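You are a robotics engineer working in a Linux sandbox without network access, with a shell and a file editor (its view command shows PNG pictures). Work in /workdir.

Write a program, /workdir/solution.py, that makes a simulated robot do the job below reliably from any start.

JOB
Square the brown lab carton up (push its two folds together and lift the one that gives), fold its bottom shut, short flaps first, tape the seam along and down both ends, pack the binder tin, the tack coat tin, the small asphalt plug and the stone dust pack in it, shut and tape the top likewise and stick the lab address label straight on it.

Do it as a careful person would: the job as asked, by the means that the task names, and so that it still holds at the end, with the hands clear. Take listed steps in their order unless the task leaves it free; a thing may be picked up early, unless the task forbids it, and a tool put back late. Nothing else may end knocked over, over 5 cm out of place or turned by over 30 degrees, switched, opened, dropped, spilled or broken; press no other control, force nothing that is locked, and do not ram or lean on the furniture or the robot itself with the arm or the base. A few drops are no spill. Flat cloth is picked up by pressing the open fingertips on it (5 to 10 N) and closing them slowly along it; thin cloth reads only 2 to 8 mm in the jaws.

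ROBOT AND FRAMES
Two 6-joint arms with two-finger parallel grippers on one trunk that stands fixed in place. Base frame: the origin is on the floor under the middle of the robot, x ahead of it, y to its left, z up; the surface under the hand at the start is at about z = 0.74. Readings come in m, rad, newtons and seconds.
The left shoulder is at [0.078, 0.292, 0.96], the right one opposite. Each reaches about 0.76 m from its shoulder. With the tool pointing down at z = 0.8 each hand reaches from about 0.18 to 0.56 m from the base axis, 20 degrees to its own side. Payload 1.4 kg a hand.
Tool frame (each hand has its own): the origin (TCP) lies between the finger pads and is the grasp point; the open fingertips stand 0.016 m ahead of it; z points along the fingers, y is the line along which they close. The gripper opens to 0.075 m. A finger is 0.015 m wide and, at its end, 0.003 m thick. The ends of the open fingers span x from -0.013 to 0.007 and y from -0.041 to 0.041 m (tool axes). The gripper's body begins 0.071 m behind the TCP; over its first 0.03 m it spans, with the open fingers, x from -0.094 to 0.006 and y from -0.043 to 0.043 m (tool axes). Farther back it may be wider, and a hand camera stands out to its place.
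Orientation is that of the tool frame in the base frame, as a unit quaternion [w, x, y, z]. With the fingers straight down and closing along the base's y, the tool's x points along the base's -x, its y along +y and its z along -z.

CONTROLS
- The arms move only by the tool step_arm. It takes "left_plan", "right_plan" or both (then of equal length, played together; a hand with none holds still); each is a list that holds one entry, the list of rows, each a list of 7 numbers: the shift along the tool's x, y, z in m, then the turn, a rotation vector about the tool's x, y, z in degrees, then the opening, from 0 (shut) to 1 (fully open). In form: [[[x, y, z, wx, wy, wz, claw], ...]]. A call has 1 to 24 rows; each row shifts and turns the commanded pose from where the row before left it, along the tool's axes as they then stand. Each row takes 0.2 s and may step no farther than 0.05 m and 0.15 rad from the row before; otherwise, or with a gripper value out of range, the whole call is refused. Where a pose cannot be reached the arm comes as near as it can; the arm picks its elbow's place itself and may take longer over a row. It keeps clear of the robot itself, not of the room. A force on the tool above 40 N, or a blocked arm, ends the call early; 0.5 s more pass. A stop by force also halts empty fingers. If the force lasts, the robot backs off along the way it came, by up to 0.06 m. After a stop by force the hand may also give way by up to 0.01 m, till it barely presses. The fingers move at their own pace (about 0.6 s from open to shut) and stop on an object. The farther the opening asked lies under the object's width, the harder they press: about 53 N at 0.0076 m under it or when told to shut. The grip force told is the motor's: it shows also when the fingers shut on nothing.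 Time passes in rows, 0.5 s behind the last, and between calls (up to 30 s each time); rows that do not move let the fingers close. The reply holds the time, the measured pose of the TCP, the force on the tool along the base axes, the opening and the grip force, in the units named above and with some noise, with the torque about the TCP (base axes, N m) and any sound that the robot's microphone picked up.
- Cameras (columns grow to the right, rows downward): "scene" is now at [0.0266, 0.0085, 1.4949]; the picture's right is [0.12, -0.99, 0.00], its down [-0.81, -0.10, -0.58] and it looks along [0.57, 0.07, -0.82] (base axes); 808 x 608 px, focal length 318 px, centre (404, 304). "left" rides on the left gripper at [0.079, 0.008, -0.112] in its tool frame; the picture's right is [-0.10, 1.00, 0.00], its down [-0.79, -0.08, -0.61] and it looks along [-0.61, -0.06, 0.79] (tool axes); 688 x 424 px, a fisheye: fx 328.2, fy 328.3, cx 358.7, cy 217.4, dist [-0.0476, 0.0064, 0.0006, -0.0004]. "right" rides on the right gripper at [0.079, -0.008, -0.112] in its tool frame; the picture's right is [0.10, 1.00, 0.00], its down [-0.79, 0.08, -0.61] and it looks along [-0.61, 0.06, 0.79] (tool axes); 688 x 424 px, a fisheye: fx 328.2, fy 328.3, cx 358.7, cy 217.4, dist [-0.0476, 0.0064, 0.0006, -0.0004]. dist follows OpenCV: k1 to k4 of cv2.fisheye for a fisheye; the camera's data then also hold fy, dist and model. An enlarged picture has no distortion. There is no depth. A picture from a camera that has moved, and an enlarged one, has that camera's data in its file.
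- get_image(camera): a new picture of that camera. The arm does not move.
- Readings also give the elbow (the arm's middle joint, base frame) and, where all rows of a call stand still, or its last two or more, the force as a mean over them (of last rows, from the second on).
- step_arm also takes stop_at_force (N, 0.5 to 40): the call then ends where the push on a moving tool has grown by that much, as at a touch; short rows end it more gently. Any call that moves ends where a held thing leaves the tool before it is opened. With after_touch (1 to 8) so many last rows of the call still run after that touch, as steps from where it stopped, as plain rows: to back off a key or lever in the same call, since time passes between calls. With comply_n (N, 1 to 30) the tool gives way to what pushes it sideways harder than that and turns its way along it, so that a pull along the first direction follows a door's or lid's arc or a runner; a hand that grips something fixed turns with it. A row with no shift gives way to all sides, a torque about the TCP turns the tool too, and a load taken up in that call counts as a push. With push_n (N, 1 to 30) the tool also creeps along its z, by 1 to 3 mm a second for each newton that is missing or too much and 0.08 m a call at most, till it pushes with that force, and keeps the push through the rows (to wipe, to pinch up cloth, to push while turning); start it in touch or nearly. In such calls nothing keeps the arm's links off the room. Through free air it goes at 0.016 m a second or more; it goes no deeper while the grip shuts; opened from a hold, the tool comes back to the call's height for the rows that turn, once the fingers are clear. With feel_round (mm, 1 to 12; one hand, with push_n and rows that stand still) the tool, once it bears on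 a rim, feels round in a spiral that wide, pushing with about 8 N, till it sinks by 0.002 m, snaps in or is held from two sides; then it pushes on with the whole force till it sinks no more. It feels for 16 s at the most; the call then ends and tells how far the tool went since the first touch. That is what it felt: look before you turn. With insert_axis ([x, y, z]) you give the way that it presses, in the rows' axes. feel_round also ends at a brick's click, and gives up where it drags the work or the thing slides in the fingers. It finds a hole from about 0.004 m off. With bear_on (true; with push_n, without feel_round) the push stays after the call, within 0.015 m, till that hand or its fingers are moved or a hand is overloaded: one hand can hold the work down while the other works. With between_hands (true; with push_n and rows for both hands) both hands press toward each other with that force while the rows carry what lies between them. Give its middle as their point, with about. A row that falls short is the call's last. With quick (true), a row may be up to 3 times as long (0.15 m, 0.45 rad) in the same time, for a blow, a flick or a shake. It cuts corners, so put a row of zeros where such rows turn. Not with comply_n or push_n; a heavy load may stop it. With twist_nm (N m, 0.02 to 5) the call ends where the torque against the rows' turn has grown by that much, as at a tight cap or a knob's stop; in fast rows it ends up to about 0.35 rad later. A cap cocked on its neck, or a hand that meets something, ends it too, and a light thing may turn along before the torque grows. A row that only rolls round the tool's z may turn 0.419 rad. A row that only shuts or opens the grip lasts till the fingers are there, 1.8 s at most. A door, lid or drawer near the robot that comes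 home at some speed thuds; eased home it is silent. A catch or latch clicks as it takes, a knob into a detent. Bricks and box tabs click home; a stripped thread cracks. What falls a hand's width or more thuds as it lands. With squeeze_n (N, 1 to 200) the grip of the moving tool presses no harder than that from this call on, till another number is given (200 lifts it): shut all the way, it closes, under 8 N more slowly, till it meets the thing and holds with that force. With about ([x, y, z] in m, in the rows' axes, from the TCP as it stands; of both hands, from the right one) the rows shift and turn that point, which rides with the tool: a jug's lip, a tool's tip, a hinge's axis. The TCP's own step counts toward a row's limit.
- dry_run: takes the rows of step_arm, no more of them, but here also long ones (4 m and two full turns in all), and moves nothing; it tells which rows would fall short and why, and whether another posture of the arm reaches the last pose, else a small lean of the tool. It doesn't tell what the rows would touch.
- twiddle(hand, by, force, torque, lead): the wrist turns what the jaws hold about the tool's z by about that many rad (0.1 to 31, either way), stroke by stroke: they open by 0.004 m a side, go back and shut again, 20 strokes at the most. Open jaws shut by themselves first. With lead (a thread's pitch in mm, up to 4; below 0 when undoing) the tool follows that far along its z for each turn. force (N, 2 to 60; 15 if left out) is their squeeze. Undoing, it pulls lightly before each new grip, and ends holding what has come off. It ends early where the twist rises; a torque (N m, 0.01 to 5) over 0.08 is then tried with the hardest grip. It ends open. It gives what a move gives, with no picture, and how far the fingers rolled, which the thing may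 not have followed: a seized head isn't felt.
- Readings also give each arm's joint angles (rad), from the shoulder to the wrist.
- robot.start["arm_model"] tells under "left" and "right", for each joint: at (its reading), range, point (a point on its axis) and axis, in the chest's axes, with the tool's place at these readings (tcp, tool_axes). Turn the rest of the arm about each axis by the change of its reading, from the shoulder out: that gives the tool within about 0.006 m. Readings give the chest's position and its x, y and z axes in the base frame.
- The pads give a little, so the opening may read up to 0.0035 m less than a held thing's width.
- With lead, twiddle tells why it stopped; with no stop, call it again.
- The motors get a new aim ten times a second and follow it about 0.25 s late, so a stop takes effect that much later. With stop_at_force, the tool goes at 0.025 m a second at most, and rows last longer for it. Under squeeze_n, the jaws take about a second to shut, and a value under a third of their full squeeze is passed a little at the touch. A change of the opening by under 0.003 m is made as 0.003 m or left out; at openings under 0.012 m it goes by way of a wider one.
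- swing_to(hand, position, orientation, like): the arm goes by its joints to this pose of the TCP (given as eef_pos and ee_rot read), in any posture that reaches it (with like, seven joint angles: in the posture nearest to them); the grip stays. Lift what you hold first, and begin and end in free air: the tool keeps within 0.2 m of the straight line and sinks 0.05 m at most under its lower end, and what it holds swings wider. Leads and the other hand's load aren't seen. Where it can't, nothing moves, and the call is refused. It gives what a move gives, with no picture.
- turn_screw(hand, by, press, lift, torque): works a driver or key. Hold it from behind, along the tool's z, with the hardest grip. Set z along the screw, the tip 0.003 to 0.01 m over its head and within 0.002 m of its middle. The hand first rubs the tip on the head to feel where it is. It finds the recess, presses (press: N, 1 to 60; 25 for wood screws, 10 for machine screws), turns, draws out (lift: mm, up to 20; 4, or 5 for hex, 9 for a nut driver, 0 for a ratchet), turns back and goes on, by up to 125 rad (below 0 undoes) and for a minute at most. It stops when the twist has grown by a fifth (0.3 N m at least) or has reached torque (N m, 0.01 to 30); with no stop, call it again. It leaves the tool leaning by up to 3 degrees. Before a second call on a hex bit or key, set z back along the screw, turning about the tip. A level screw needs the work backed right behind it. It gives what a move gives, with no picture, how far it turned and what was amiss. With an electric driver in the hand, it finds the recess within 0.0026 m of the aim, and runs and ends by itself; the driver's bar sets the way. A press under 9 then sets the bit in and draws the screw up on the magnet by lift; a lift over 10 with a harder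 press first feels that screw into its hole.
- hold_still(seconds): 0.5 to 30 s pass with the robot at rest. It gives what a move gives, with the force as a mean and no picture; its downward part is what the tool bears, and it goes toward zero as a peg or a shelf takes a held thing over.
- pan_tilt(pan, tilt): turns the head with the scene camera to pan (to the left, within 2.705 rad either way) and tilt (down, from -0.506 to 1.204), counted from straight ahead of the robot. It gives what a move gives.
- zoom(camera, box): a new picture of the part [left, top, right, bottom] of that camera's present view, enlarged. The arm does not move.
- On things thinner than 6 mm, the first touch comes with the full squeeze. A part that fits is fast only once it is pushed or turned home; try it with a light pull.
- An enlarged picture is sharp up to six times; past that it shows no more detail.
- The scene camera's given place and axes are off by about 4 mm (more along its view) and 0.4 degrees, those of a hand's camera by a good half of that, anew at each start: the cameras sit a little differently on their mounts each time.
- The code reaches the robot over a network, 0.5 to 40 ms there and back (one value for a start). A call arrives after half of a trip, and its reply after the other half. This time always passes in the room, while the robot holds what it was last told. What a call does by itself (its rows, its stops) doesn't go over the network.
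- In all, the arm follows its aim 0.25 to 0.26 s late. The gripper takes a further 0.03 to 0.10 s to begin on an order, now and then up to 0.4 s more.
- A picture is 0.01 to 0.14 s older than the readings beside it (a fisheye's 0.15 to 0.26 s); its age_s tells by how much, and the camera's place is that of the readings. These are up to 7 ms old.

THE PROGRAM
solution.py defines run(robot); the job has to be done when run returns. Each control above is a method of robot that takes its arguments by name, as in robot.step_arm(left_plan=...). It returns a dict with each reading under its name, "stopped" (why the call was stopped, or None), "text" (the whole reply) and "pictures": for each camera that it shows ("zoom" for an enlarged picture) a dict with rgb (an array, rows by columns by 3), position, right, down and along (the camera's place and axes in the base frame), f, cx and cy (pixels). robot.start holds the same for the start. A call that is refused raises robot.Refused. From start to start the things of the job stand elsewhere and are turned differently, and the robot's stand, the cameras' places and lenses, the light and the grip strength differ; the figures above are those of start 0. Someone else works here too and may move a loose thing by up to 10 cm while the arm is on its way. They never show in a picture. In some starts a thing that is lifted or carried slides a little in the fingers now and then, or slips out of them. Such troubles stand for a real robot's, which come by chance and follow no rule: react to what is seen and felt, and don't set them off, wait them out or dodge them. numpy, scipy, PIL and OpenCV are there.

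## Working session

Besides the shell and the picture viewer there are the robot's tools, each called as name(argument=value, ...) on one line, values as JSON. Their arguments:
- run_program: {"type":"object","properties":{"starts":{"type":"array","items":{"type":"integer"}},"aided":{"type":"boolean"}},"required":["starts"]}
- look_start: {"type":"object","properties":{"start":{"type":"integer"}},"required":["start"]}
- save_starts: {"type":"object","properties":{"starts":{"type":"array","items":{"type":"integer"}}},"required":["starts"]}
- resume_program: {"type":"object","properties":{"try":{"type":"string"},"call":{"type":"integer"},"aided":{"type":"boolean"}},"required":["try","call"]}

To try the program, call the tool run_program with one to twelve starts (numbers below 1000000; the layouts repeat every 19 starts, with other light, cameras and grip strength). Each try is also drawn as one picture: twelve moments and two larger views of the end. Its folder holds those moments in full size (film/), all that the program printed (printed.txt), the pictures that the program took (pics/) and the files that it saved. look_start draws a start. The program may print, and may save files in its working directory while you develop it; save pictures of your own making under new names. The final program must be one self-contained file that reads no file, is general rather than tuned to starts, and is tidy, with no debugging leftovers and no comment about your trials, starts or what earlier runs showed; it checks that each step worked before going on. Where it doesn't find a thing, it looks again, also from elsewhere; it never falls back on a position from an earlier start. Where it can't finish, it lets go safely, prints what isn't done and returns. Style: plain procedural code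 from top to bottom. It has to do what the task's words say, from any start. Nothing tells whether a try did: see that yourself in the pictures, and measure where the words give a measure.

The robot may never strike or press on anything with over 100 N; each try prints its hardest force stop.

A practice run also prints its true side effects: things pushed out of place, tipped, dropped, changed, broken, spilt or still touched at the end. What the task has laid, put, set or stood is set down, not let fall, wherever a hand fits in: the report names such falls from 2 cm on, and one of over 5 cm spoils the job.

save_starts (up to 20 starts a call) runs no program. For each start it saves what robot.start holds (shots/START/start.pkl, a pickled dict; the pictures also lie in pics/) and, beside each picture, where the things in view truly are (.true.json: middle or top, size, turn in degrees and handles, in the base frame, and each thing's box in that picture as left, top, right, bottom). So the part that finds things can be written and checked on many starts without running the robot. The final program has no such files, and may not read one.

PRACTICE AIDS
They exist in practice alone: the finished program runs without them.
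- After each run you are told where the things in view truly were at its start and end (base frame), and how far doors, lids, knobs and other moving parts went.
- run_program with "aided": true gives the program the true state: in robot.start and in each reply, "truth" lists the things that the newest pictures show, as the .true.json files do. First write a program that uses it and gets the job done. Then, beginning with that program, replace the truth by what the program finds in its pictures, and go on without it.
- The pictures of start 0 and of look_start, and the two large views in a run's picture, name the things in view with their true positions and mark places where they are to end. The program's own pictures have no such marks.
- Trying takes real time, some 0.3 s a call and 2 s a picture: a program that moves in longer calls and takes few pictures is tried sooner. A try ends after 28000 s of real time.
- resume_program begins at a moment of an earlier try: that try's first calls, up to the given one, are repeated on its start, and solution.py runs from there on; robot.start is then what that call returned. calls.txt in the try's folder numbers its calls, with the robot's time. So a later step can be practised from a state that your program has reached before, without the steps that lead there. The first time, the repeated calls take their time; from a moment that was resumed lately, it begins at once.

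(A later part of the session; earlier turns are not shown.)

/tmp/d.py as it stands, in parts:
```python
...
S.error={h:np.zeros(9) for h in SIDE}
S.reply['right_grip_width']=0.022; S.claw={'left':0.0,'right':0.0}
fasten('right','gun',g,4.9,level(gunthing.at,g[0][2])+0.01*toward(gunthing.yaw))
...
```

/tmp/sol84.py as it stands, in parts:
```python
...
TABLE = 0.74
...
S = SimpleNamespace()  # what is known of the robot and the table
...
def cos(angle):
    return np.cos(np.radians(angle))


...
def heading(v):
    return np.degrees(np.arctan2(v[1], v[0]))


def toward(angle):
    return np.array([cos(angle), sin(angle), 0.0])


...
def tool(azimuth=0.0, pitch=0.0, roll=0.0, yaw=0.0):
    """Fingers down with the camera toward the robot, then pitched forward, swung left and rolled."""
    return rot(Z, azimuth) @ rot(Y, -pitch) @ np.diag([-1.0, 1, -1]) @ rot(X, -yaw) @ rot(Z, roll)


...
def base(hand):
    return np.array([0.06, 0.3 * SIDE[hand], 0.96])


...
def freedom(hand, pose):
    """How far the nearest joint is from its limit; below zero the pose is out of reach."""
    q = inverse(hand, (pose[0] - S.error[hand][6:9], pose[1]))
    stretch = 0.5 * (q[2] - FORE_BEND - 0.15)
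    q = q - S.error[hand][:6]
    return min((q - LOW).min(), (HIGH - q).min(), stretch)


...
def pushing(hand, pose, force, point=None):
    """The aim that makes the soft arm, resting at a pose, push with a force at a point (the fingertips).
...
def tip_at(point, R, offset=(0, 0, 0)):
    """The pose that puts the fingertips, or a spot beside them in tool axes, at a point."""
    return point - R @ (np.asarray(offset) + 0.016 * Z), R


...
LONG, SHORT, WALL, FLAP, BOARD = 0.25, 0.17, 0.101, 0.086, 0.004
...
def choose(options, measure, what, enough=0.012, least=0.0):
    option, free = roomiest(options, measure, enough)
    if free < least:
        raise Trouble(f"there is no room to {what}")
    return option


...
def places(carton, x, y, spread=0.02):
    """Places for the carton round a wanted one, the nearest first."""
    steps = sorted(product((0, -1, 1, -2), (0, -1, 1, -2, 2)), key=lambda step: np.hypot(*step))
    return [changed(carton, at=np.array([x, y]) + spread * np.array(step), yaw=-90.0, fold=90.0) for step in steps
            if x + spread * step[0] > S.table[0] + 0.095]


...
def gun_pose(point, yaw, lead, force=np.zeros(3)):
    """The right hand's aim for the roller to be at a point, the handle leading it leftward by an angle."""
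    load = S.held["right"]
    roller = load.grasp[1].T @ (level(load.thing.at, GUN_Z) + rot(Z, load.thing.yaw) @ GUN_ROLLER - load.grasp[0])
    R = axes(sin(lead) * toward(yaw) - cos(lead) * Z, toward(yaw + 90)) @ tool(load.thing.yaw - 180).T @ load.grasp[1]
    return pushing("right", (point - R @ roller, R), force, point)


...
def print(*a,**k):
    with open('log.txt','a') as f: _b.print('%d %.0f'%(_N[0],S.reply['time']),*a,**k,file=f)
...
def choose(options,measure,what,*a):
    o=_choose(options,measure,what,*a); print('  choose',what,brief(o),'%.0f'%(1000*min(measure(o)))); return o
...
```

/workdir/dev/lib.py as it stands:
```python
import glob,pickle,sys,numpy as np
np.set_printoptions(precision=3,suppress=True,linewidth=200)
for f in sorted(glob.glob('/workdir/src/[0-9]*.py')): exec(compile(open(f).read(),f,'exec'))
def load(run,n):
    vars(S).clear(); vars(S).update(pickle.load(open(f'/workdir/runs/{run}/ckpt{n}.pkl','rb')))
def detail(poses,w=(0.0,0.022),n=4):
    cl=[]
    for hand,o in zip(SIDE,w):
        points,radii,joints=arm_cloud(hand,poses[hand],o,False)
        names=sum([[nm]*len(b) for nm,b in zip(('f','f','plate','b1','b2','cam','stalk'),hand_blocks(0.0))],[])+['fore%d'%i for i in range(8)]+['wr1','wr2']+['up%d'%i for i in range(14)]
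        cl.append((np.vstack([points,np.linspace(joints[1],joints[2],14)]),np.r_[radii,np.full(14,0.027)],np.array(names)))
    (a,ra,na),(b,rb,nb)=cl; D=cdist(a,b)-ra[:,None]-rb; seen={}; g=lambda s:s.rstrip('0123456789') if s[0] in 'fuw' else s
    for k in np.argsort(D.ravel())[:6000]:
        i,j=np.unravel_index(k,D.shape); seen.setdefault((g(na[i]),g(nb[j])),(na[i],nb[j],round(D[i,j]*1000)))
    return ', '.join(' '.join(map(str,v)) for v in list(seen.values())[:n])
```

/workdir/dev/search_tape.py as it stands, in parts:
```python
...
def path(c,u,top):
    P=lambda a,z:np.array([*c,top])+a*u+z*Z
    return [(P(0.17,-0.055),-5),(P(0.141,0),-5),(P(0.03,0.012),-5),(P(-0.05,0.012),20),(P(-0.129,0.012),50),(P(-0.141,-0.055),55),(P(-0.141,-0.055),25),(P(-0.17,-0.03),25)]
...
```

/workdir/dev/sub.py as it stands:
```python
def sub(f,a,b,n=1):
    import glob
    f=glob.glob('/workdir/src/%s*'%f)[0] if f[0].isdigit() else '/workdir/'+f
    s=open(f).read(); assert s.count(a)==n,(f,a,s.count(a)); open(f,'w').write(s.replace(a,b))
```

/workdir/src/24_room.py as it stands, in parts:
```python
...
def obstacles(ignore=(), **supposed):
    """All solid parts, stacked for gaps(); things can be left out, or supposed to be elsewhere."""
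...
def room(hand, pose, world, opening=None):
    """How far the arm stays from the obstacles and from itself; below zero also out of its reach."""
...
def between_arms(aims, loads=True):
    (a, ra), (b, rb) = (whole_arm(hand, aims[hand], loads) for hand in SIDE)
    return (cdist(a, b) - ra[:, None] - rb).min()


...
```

View /tmp/s.png

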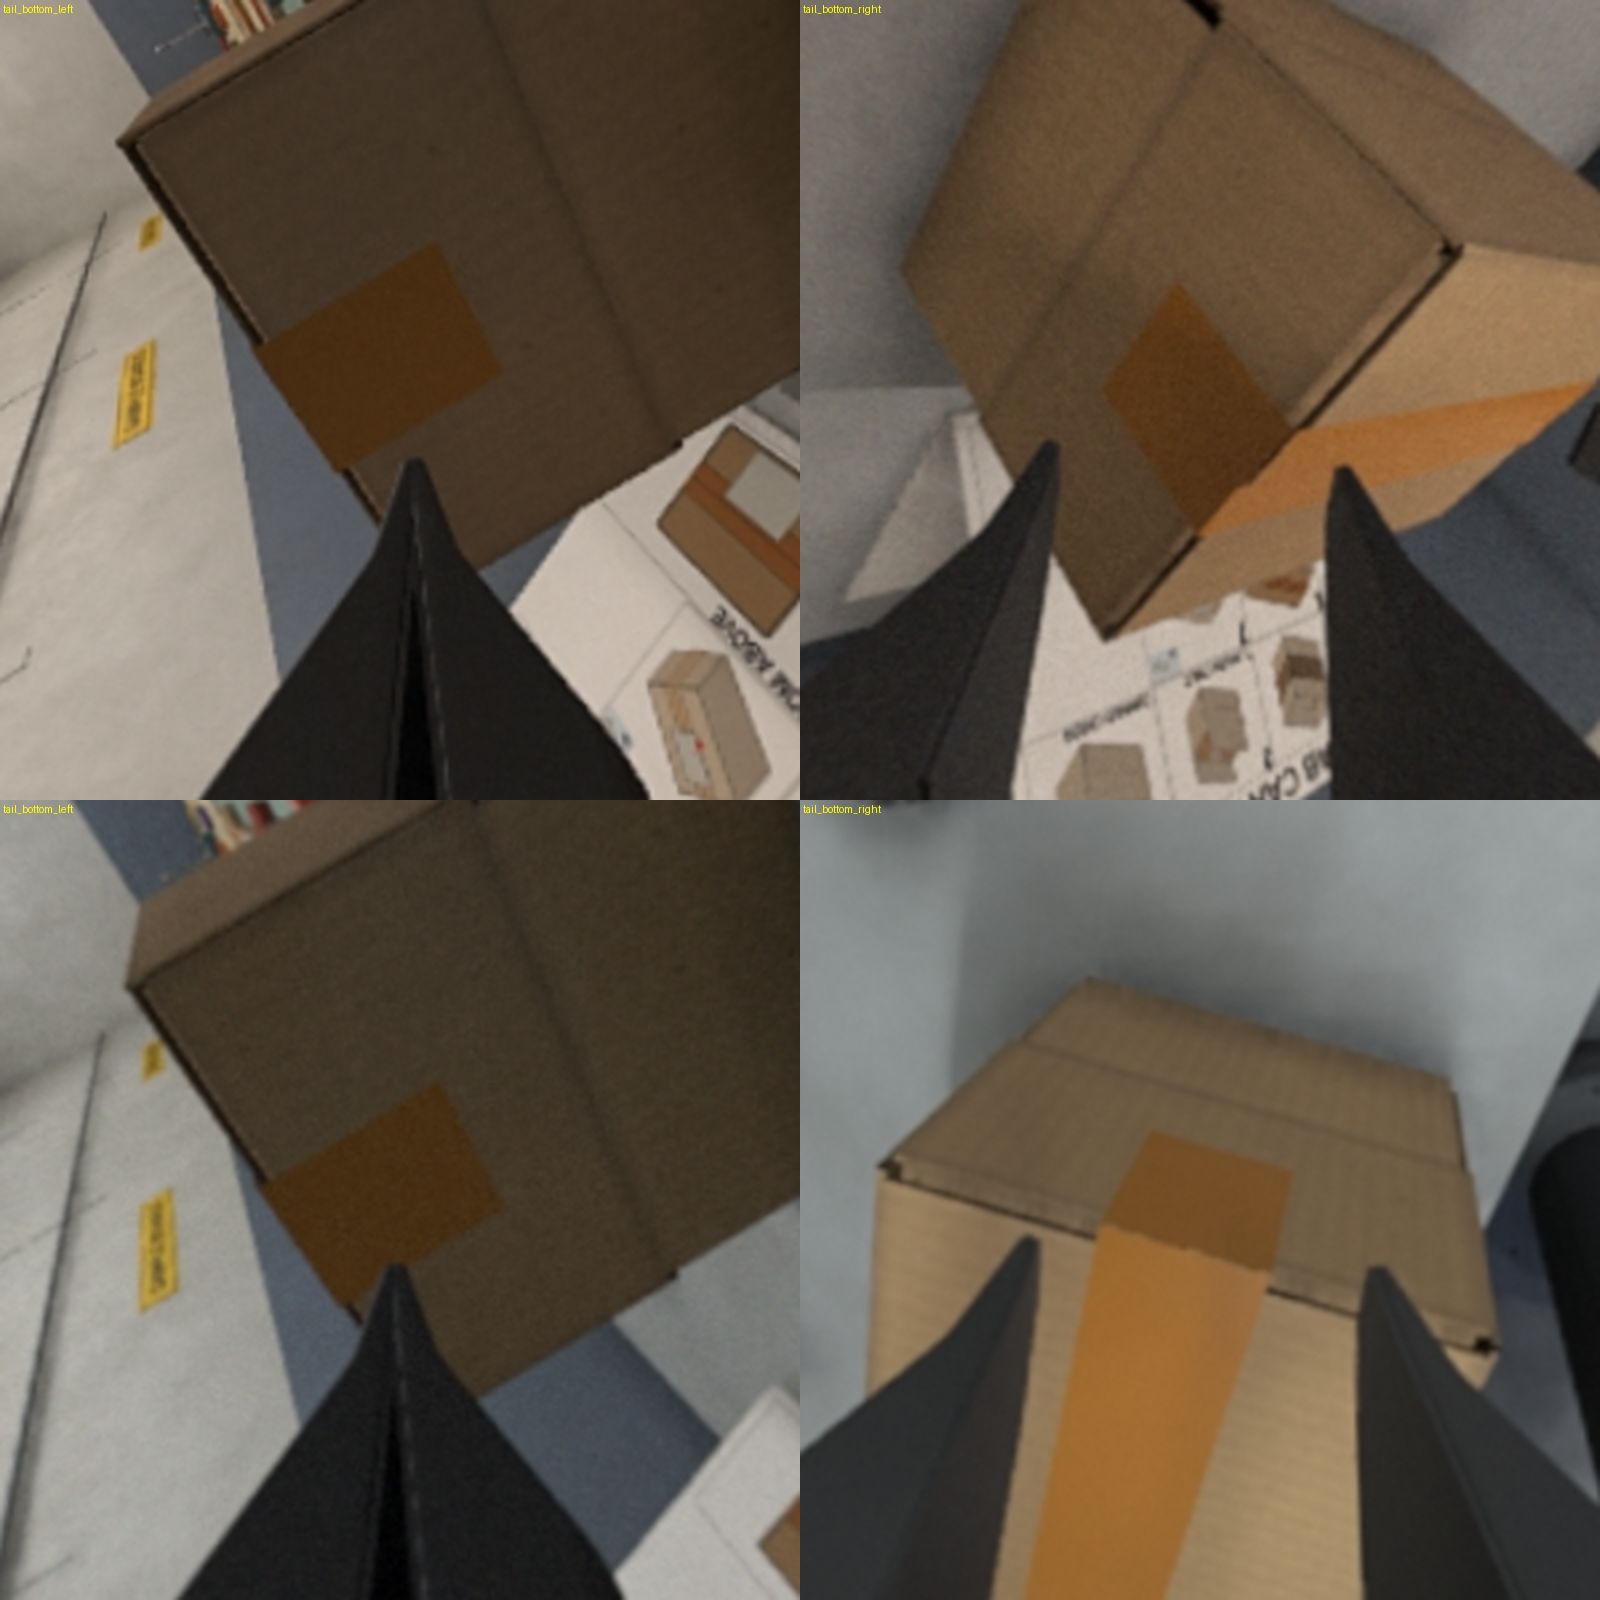

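```bash
cd /workdir; sed -i "s/^S.reply\['right_grip_width'\]=0.022;/S.reply={'right_grip_width':0.022};/; s/Pool(8)/Pool(2)/" /tmp/d.py; time OMP_NUM_THREADS=1 OPENBLAS_NUM_THREADS=1 python3 /tmp/d.py
```

```text
((0.385, -0.2, 0.8765000000000001, -90), 137, [(8, 92, (0.04, 35, -0.04, -15), 22), (7, 92, (-0.035, 25, -0.07, -15), 22), (5, 92, (0.06, 35, -0.07, -15), 22)])
((0.385, -0.16, 0.8765000000000001, -90), 125, [(20, 92, (-0.035, 25, -0.04, -15), 23), (14, 92, (-0.035, 15, -0.07, -15), 23), (14, 92, (-0.035, 25, -0.01, -15), 23)])
((0.385, -0.12, 0.8765000000000001, -90), 121, [(10, 85, (0.04, 35, -0.04, 0), 34), (10, 85, (0.04, 35, -0.04, -15), 34), (10, 85, (-0.035, 15, -0.07, 0), 34)])
((0.385, -0.08, 0.8765000000000001, -90), 121, [(-20, 68, (0.04, 35, -0.04, 0), -30), (-20, 68, (0.04, 35, -0.04, -15), -30), (-20, 68, (0.04, 35, -0.07, 0), -30)])
((0.405, -0.2, 0.8765000000000001, -90), 153, [(14, 92, (0.04, 35, -0.04, -15), 37), (8, 92, (-0.035, 25, -0.07, -15), 37), (8, 92, (0.06, 35, -0.04, -15), 37)])
((0.405, -0.16, 0.8765000000000001, -90), 140, [(22, 92, (-0.035, 25, -0.04, -15), 38), (17, 92, (0.04, 35, -0.01, -15), 38), (16, 92, (0.04, 25, -0.07, 0), 38)])
((0.405, -0.12, 0.8765000000000001, -90), 135, [(6, 85, (0.04, 25, -0.07, 0), -4), (6, 85, (0.04, 35, -0.04, 0), -4), (6, 85, (0.04, 35, -0.04, -15), -4)])
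((0.405, -0.08, 0.8765000000000001, -90), 135, [(-20, 68, (0.04, 35, -0.04, 0), -30), (-20, 68, (0.04, 35, -0.04, -15), -30), (-20, 68, (0.04, 35, -0.07, 0), -30)])
((0.425, -0.2, 0.8765000000000001, -90), 171, [(9, 92, (0.04, 35, -0.04, -15), 53), (9, 92, (-0.035, 25, -0.07, -15), 53), (7, 92, (0.06, 35, -0.04, -15), 53)])
((0.425, -0.16, 0.8765000000000001, -90), 157, [(24, 92, (-0.035, 25, -0.04, -15), 52), (15, 85, (-0.035, 25, -0.04, -15), 67), (15, 92, (-0.035, 15, -0.07, -15), 52)])
((0.425, -0.12, 0.8765000000000001, -90), 152, [(7, 77, (0.04, 35, -0.04, 0), 29), (6, 77, (-0.035, 15, -0.07, 0), 29), (6, 77, (-0.035, 25, -0.01, -15), 29)])
((0.425, -0.08, 0.8765000000000001, -90), 152, [(-20, 68, (0.04, 35, -0.04, 0), -30), (-20, 68, (0.04, 35, -0.04, -15), -30), (-20, 68, (0.04, 35, -0.07, 0), -30)])
((0.445, -0.2, 0.8765000000000001, -90), 191, [(5, 92, (0.04, 35, -0.04, -15), 68), (4, 92, (-0.035, 25, -0.07, -15), 68), (2, 92, (0.06, 35, -0.07, -15), 68)])
((0.445, -0.16, 0.8765000000000001, -90), 177, [(21, 92, (-0.035, 25, -0.04, -15), 63), (15, 85, (-0.035, 25, -0.04, -15), 76), (15, 92, (-0.035, 15, -0.07, -15), 63)])
((0.445, -0.12, 0.8765000000000001, -90), 172, [(-3, 68, (-0.035, 35, -0.01, -15), 61), (-5, 68, (0.04, 35, -0.04, -15), 61), (-5, 68, (0.04, 35, -0.07, 0), 61)])
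((0.445, -0.08, 0.8765000000000001, -90), 172, [(-20, 68, (0.04, 35, -0.04, 0), -30), (-20, 68, (0.04, 35, -0.04, -15), -30), (-20, 68, (0.04, 35, -0.07, 0), -30)])
((0.385, -0.2, 0.7925, -90), 32, [(14, 85, (0.06, 25, -0.07, -15), 4), (10, 85, (0.06, 35, -0.04, -15), 4), (7, 85, (0.04, 25, -0.07, -15), 4)])
((0.385, -0.16, 0.7925, -90), 13, [(12, 85, (0.04, 15, -0.07, -15), 2), (12, 85, (0.04, 25, -0.04, -15), 2), (12, 85, (0.04, 25, -0.07, 0), 2)])
((0.385, -0.12, 0.7925, -90), 5, [(21, 77, (-0.035, 15, -0.04, -15), 11), (19, 77, (0.04, 35, -0.01, -15), 11), (18, 77, (0.06, 35, -0.04, 0), 11)])
((0.385, -0.08, 0.7925, -90), 5, [(-20, 68, (0.04, 15, -0.07, 0), -30), (-20, 68, (0.04, 15, -0.07, -15), -30), (-20, 68, (0.04, 25, -0.04, 0), -30)])
((0.405, -0.2, 0.7925, -90), 55, [(18, 92, (0.06, 35, -0.04, -15), 11), (16, 92, (0.04, 35, -0.04, -15), 11), (16, 92, (0.06, 25, -0.07, -15), 11)])
((0.405, -0.16, 0.7925, -90), 36, [(25, 85, (0.04, 25, -0.04, -15), 15), (25, 85, (0.06, 25, -0.04, -15), 15), (19, 85, (0.06, 35, -0.01, -15), 15)])
((0.405, -0.12, 0.7925, -90), 28, [(26, 77, (-0.035, 15, -0.04, -15), 20), (25, 77, (0.04, 35, -0.01, -15), 20), (23, 77, (0.06, 35, -0.04, 0), 20)])
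((0.405, -0.08, 0.7925, -90), 29, [(-20, 68, (0.04, 15, -0.07, 0), -30), (-20, 68, (0.04, 15, -0.07, -15), -30), (-20, 68, (0.04, 25, -0.04, 0), -30)])
((0.425, -0.2, 0.7925, -90), 81, [(14, 92, (0.06, 25, -0.07, -15), 22), (13, 92, (0.04, 35, -0.04, -15), 22), (13, 92, (0.06, 35, -0.04, -15), 22)])
((0.425, -0.16, 0.7925, -90), 62, [(23, 85, (0.04, 25, -0.04, -15), 26), (18, 85, (0.06, 25, -0.04, -15), 26), (17, 85, (0.06, 35, -0.04, -15), 26)])
((0.425, -0.12, 0.7925, -90), 54, [(10, 68, (0.04, 35, -0.01, -15), 32), (9, 68, (-0.035, 15, -0.04, -15), 32), (7, 68, (0.06, 35, -0.04, 0), 32)])
((0.425, -0.08, 0.7925, -90), 54, [(-20, 68, (0.04, 15, -0.07, 0), -30), (-20, 68, (0.04, 15, -0.07, -15), -30), (-20, 68, (0.04, 25, -0.04, 0), -30)])
((0.445, -0.2, 0.7925, -90), 107, [(9, 92, (0.04, 35, -0.04, -15), 22), (9, 92, (0.06, 35, -0.04, -15), 22), (8, 92, (-0.035, 25, -0.07, -15), 22)])
((0.445, -0.16, 0.7925, -90), 89, [(20, 85, (0.04, 25, -0.04, -15), 32), (17, 85, (0.04, 35, -0.04, -15), 32), (15, 77, (0.06, 35, -0.04, -15), 32)])
((0.445, -0.12, 0.7925, -90), 82, [(9, 68, (0.04, 35, -0.01, -15), 32), (8, 68, (-0.035, 15, -0.04, -15), 32), (7, 68, (0.06, 35, -0.04, 0), 32)])
((0.445, -0.08, 0.7925, -90), 82, [(-20, 68, (0.04, 15, -0.07, 0), -30), (-20, 68, (0.04, 15, -0.07, -15), -30), (-20, 68, (0.04, 25, -0.04, 0), -30)])
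real	0m19.953s
user	0m35.436s
sys	0m2.441s
```

```bash
cd /workdir; cat > /tmp/d2.py <<'EOF'
exec(open('/tmp/d.py').read().split('def work')[0])
from scipy.optimize import differential_evolution
S.things={}; world=obstacles()
def margin(x,y,z,yaw,lead,across,pitch,along,byaw,roll):
    centre=np.array([x,y,z]); u=toward(yaw); v=toward(yaw+90)
    def gun(along,height,lead,force=np.zeros(3)): return gun_pose(centre+along*u+height*Z-0.002*v,yaw,lead,force)
    def brace(up=0.0,force=0.0):
        point=centre+(WALL/2+BOARD+up)*Z+along*u+across*v
        return pushing('left',tip_at(point,tool(heading(point-base('left')),pitch,roll,byaw)),-force*(Z+u/4))
    G=[gun(-0.157,top-0.021,lead),gun(0.003-wall,top-0.043,lead,6*u),gun(0.003-wall,top-0.071,lead,6*u),gun(-0.165,top-0.075,lead)]
    r=min(room('right',G[-1],world),*(0.4*freedom('right',p) for p in G))
    B=[brace(0.03),brace(0,12)]
    return min(r+0.015,*(between_arms({'left':B[1],'right':p},False) for p in (G[0],G[2])),between_arms({'left':B[0],'right':G[0]},False),
      between_arms({'left':brace(),'right':gun(-0.15,top-0.021,lead)})+0.01,*(0.4*freedom('left',b) for b in B), (40-np.degrees(np.arccos(cos(pitch)*cos(byaw))))*0.01+0.02)
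def opt(a):
    z,yaw=a
    f=lambda p:-margin(p[0],p[1],z,yaw,*p[2:])
    r=differential_evolution(f,[(0.385,0.43),(-0.22,-0.1),(70,100),(-0.06,0.065),(0,40),(-0.08,0.02),(-35,10),(40,115)],popsize=8,maxiter=45,seed=1,polish=False)
    return a,round(-r.fun*1000),r.x
if __name__=='__main__':
  with Pool(2) as P:
    for r in P.imap(opt,[(z,yaw) for z in (TABLE+0.1365,TABLE+0.0525) for yaw in (-90,-100,-80)]): print(r)
EOF
time OMP_NUM_THREADS=1 OPENBLAS_NUM_THREADS=1 python3 /tmp/d2.py
```

```text
((0.8765000000000001, -90), 46, array([  0.428,  -0.149,  99.739,  -0.004,  31.995,  -0.   , -18.54 , 104.537]))
((0.8765000000000001, -100), 36, array([  0.387,  -0.182,  99.959,  -0.006,  27.6  ,  -0.014, -25.103, 105.066]))
((0.8765000000000001, -80), 14, array([ 0.43 , -0.1  , 95.238, -0.056, 27.605, -0.042,  9.12 , 73.82 ]))
((0.7925, -90), 37, array([  0.42 ,  -0.135,  80.856,  -0.013,  23.74 ,  -0.024, -21.574, 107.465]))
((0.7925, -100), 28, array([  0.395,  -0.2  ,  93.762,  -0.004,  26.254,  -0.031, -28.857, 100.778]))
((0.7925, -80), 7, array([  0.43 ,  -0.156,  81.577,  -0.03 ,  23.993,  -0.067,  -8.344, 108.482]))
real	1m42.194s
user	2m58.403s
sys	0m15.724s
```

```bash
cd /workdir; cat > /tmp/e.py <<'EOF'
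import sys; sys.path.insert(0,'dev')
from sub import sub
sub('75','''        point = centre + (WALL / 2 + BOARD + up) * Z - 0.04 * u + style[0] * v
        return pushing("left", tip_at(point, tool(heading(point - base("left")), style[1], 95)), -force * (Z + u / 4))
''','''        point = centre + (WALL / 2 + BOARD + up) * Z + style[0] * u + style[1] * v
        return pushing("left", tip_at(point, tool(heading(point - base("left")), 27, 103, style[2])), -force * (Z + u / 4))
''')
sub('75','''        yield room("right", gun(-0.165, top - 0.075, lead), obstacles(["carton"]))
        for left in (brace(style, 0.03), brace(style, 0, 12)):
            yield between_arms({"left": left, "right": gun(-0.157, top - 0.021, lead)}, loads=False)
        yield between_arms({"left": brace(style), "right": gun(-0.15, top - 0.021, lead)}) + 0.01

    lead, *style = choose(product((85, 92, 77, 100, 68), (0.04, -0.035, 0.06), (25, 15, 35)), measures, "tape the left wall", 0.012, -0.006)
''','''        yield room("right", gun(-0.165, top - 0.075, lead), obstacles(["carton"])) + 0.015
        for left, right in product((brace(style, 0, 12), brace(style, 0.03)), (gun(-0.157, top - 0.021, lead), press(-0.071, lead))):
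            yield min(between_arms({"left": left, "right": right}, loads=False), 0.4 * freedom("left", left))
        yield between_arms({"left": brace(style), "right": gun(-0.15, top - 0.021, lead)}) + 0.01

    lead, *style = choose(product((85, 92, 78, 98, 70), (-0.02, -0.045, 0), (-0.012, -0.035, 0.035), (-20, -10)),
                          measures, "tape the left wall", 0.028)
''')
sub('75','''    def roll(step, *stops):''','''    def press(height, lead):
        return gun(0.003 - wall, top + height, lead, 6 * u - 0.5 * Z)

    def roll(step, *stops):''')
sub('75','''    roll(0.004, gun(0.003 - wall, top - 0.043, lead, 6 * u - 0.5 * Z))
    roll(0.004, gun(0.003 - wall, top - 0.071, lead, 6 * u - 0.5 * Z))
''','''    roll(0.004, press(-0.043, lead))
    roll(0.004, press(-0.071, lead))
''')
sub('70','places(carton, 0.405, -0.16)','places(carton, 0.41, -0.15)')
EOF
python3 /tmp/e.py; cat src/80_packing.py src/90_run.py
```

```text
# ---------------------------------------------------------------- packing

SLOTS = {"binder tin": (1, None), PACK: (-1, None),  # two stacks that the short flaps can swing past:
         "tack coat tin": (1, "binder tin"), "small asphalt plug": (-1, PACK)}  # the side, and what lies under
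SNUG = 0.008


def item_width(name):
    return 2 * ITEMS[name][1][1]


def item_grasps(hand, name, item, pitches=(0, 15, 25, 35, 43, 50, 55)):
    """Ways to grip a thing by its sides, the plainest first. A box turns into line with the fingers."""
    radial = heading(item.at - base(hand)[:2])
    along = (item.yaw - radial + 90) % 180 - 90
    offs = along + np.array([0, -180 * np.sign(along), 12, -12]) if name == PACK else (0, 30, -30, 60, -60, 90, -90)
    for off, pitch in product(offs, pitches):
        R = tool(radial + off, pitch)
        yield tip_at(level(item.at, TABLE + ITEMS[name][1][2] + 0.01 * ramp(pitch, 35, 55)) + 0.006 * R[:, 2], R)


def best_grasp(name, item, world, hands=SIDE, **limits):
    """A hand and its grasp, and the room that they have."""
    hands = sorted(hands, key=lambda hand: apart(base(hand), item.at))
    return roomiest([(hand, grasp) for hand in hands for grasp in item_grasps(hand, name, item, **limits)],
                    lambda option: access(*option, world, OPEN), SNUG)


def take_item(hand, name, grasp):
    take(hand, name, grasp, OPEN, item_width(name), 1.2, 18)
    lift(hand)


def drag_item(name):
    """With a fingertip on its top, slide a thing to where it can be gripped."""
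    item, world = S.things[name], obstacles([name])
    hand = min(SIDE, key=lambda hand: apart(base(hand), item.at))
    radial, top = heading(item.at - base(hand)[:2]), TABLE + 2 * ITEMS[name][1][2]

    def finger(at, R):
        return tip_at(level(at, top) - np.interp(apart(base(hand), item.at), (0.66, 0.7), (0.008, 0.018)) * toward(radial), R)

    def measures(option):
        way, R = option
        for share in (1, 0, 0.25, 0.5, 0.75):
            yield spacing(name, changed(item, at=item.at + share * way)) - 0.002
            yield from access(hand, finger(item.at + share * way, R), world, 0.0)
        yield best_grasp(name, changed(item, at=item.at + way), world)[1]

    ways = [length * toward(radial + 180 + turn)[:2] for length, turn in product((0.06, 0.1, 0.15), (0, 30, -30, 60, -60, 90, -90))]
    way, R = choose(product(ways, [tool(radial, pitch, roll) for pitch, roll in product((20, 32, 42), (90, -90, 110, -110))]),
                    measures, f"slide the {name}", SNUG)
    travel({hand: above(finger(item.at, R), HOVER)}, 0.0)
    start = finger(spot(hand, name).at, R)
    move({hand: [moved(start, 0.012 * Z)]})
    settle({hand: moved(start, 0.012 * Z)}, 0.002)
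    move({hand: [pushing(hand, moved(start, share * level(way, 0)), -6 * Z) for share in (0, 0.5, 1.15)]}, 0.005)
    note(name, changed(item, at=item.at + way))
    move({hand: [moved(start, level(way, 0.01)), above(moved(start, level(way, 0)), HOVER)]}, 0.015)


def move_item(name, xs, ys, suits):
    """Carry a thing to the nearest free place that suits."""
    for _ in range(3):
        item, world = S.things[name], obstacles([name])
        (hand, grasp), free = best_grasp(name, item, world)
        if free > 0.004:
            break
        drag_item(name)
        locate(name)
    else:
        raise Trouble(f"the {name} is out of reach")

    def measures(target):
        yield spacing(name, target) - 0.025
        yield from access(hand, carried(grasp, item, target), world, OPEN)
        yield suits(target)

    spots = sorted((np.array(spot) for spot in product(xs, ys) if spot[0] > S.table[0] + 0.06), key=lambda spot: apart(spot, item.at))
    swing = heading(item.at - base(hand)[:2])
    target = choose((SimpleNamespace(at=spot, yaw=item.yaw + heading(spot - base(hand)[:2]) - swing + turn)
                     for spot, turn in product(spots, (0, 30, -30))), measures, f"put the {name} down", SNUG)
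    take_item(hand, name, grasp)
    put_down(hand, target)


def keep_in_reach(name):
    """Move a thing aside if the carton is going to stand too close in front of it."""
    standing = changed(work_places(S.things["carton"])[0], stance="upright")
    worlds = [obstacles([name, "table"], carton=changed(standing, at=standing.at + (0.015, dy))) for dy in (-0.025, 0.025)]

    def suits(item):
        clear = gaps(stacked(shape("carton", standing)), skin(shape(name, item))).min() - 0.05
        return min(clear, *(best_grasp(name, item, world)[1] for world in worlds))

    if suits(locate(name)) < 0.004 and -0.3 < S.things[name].at[1] < 0.2:
        move_item(name, np.arange(0.5, 0.66, 0.05), np.r_[-0.55:-0.36:0.06, 0.16:0.5:0.06], suits)


def way_in(name):
    """The hand's poses from over the carton down to a thing's place in it, leaning away from the long wall."""
    (centre, u, v), (side, under), half = frame(), SLOTS[name], ITEMS[name][1]
    R = rot(u, side * 15) @ tool(heading(u) + 180)
    rest = BOARD + 0.002 + (2 * ITEMS[under][1][2] if under else 0) + half[2] + half[1] * sin(15)
    return [tip_at(level(centre + side * across * v, TABLE + height) + 0.006 * R[:, 2], R)
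            for across, height in ((0.02, 0.245), (0.025, 0.17), (0.034, 0.115), (0.038, rest + 0.035), (0.038, rest))]


def pack(name):
    """The right hand takes a thing from straight above; one that lies too far for that is brought nearer first."""
    bring_carton(work_places)
    for _ in range(3):
        world = obstacles([name])
        (_, grasp), free = best_grasp(name, locate(name), world, ["right"], pitches=[0])
        if free > 0.004:
            break
        move_item(name, np.arange(0.24, 0.53, 0.04), np.r_[-0.5:-0.33:0.04, 0.06:0.2:0.025],
                  lambda target: best_grasp(name, target, world, ["right"], pitches=[0])[1])
    else:
        raise Trouble(f"the {name} can't be taken from above")
    take_item("right", name, grasp)
    see_carton()
    over, *down, goal = way_in(name)
    travel({"right": over})
    check_load("right")
    for stop in down:
        move({"right": [stop]}, 0.012)
        settle({"right": stop}, 0.002)
    lower("right", goal, item_width(name) + 0.008)
    move({"right": down[-1:]}, 0.006)
    move({"right": [*down[-2::-1], over]}, 0.015)


# ---------------------------------------------------------------- the job

def begin(robot):
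    vars(S).clear()
    S.robot, S.reply, S.heard, S.things, S.gun_home = robot, robot.start, "", {}, None
    S.error = {"scene": np.zeros(6), "left": np.zeros(15), "right": np.zeros(15)}
    S.grey = {camera: np.full(3, 140.0) for camera in S.error}
    S.held, S.claw, S.sent, S.aim = dict.fromkeys(SIDE), dict.fromkeys(SIDE, OPEN), {}, {}
    take_stock()
    ask("pan_tilt", pan=0.0, tilt=1.05)


def attempt(step, *arguments):
    """Try a step until it works, four times at most."""
    for _ in range(4):
        try:
            step(*arguments)
            return True
        except (Trouble, S.robot.Refused) as trouble:
            print(f"{step.__name__}: {trouble}")
        for _ in range(3):
            try:
                withdraw()
                break
            except (Trouble, S.robot.Refused) as trouble:
                print(f"withdraw: {trouble}")
    return False


STEPS = [("look at the table", look_round),
         ("calibrate the arms", calibrate),
         ("find the things", find_things),
         ("move the tape gun aside", stage_gun),
         ("slide the flat carton into place", drag_flat_carton),
         *((f"keep the {name} within reach", keep_in_reach, name) for name in ITEMS),
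         ("square the carton up", square_carton),
         ("stand it bottom up", turn_carton, "on flaps"),
         ("fold its bottom shut", fold_flaps),
         ("tape its bottom", tape_seam),
         ("turn it over", turn_carton, "upright"),
         *((f"pack the {name}", pack, name) for name in SLOTS),
         ("fold its top shut", fold_flaps),
         ("tape its top", tape_seam),
         ("stick the label on it", stick_label),
         ("put the tape gun back", return_gun)]


def run(robot):
    begin(robot)
    for number, (_, step, *arguments) in enumerate(STEPS):
        if not attempt(step, *arguments):
            print("Not done:", "; ".join(what for what, *_ in STEPS[number:]))
            return
    park()
```

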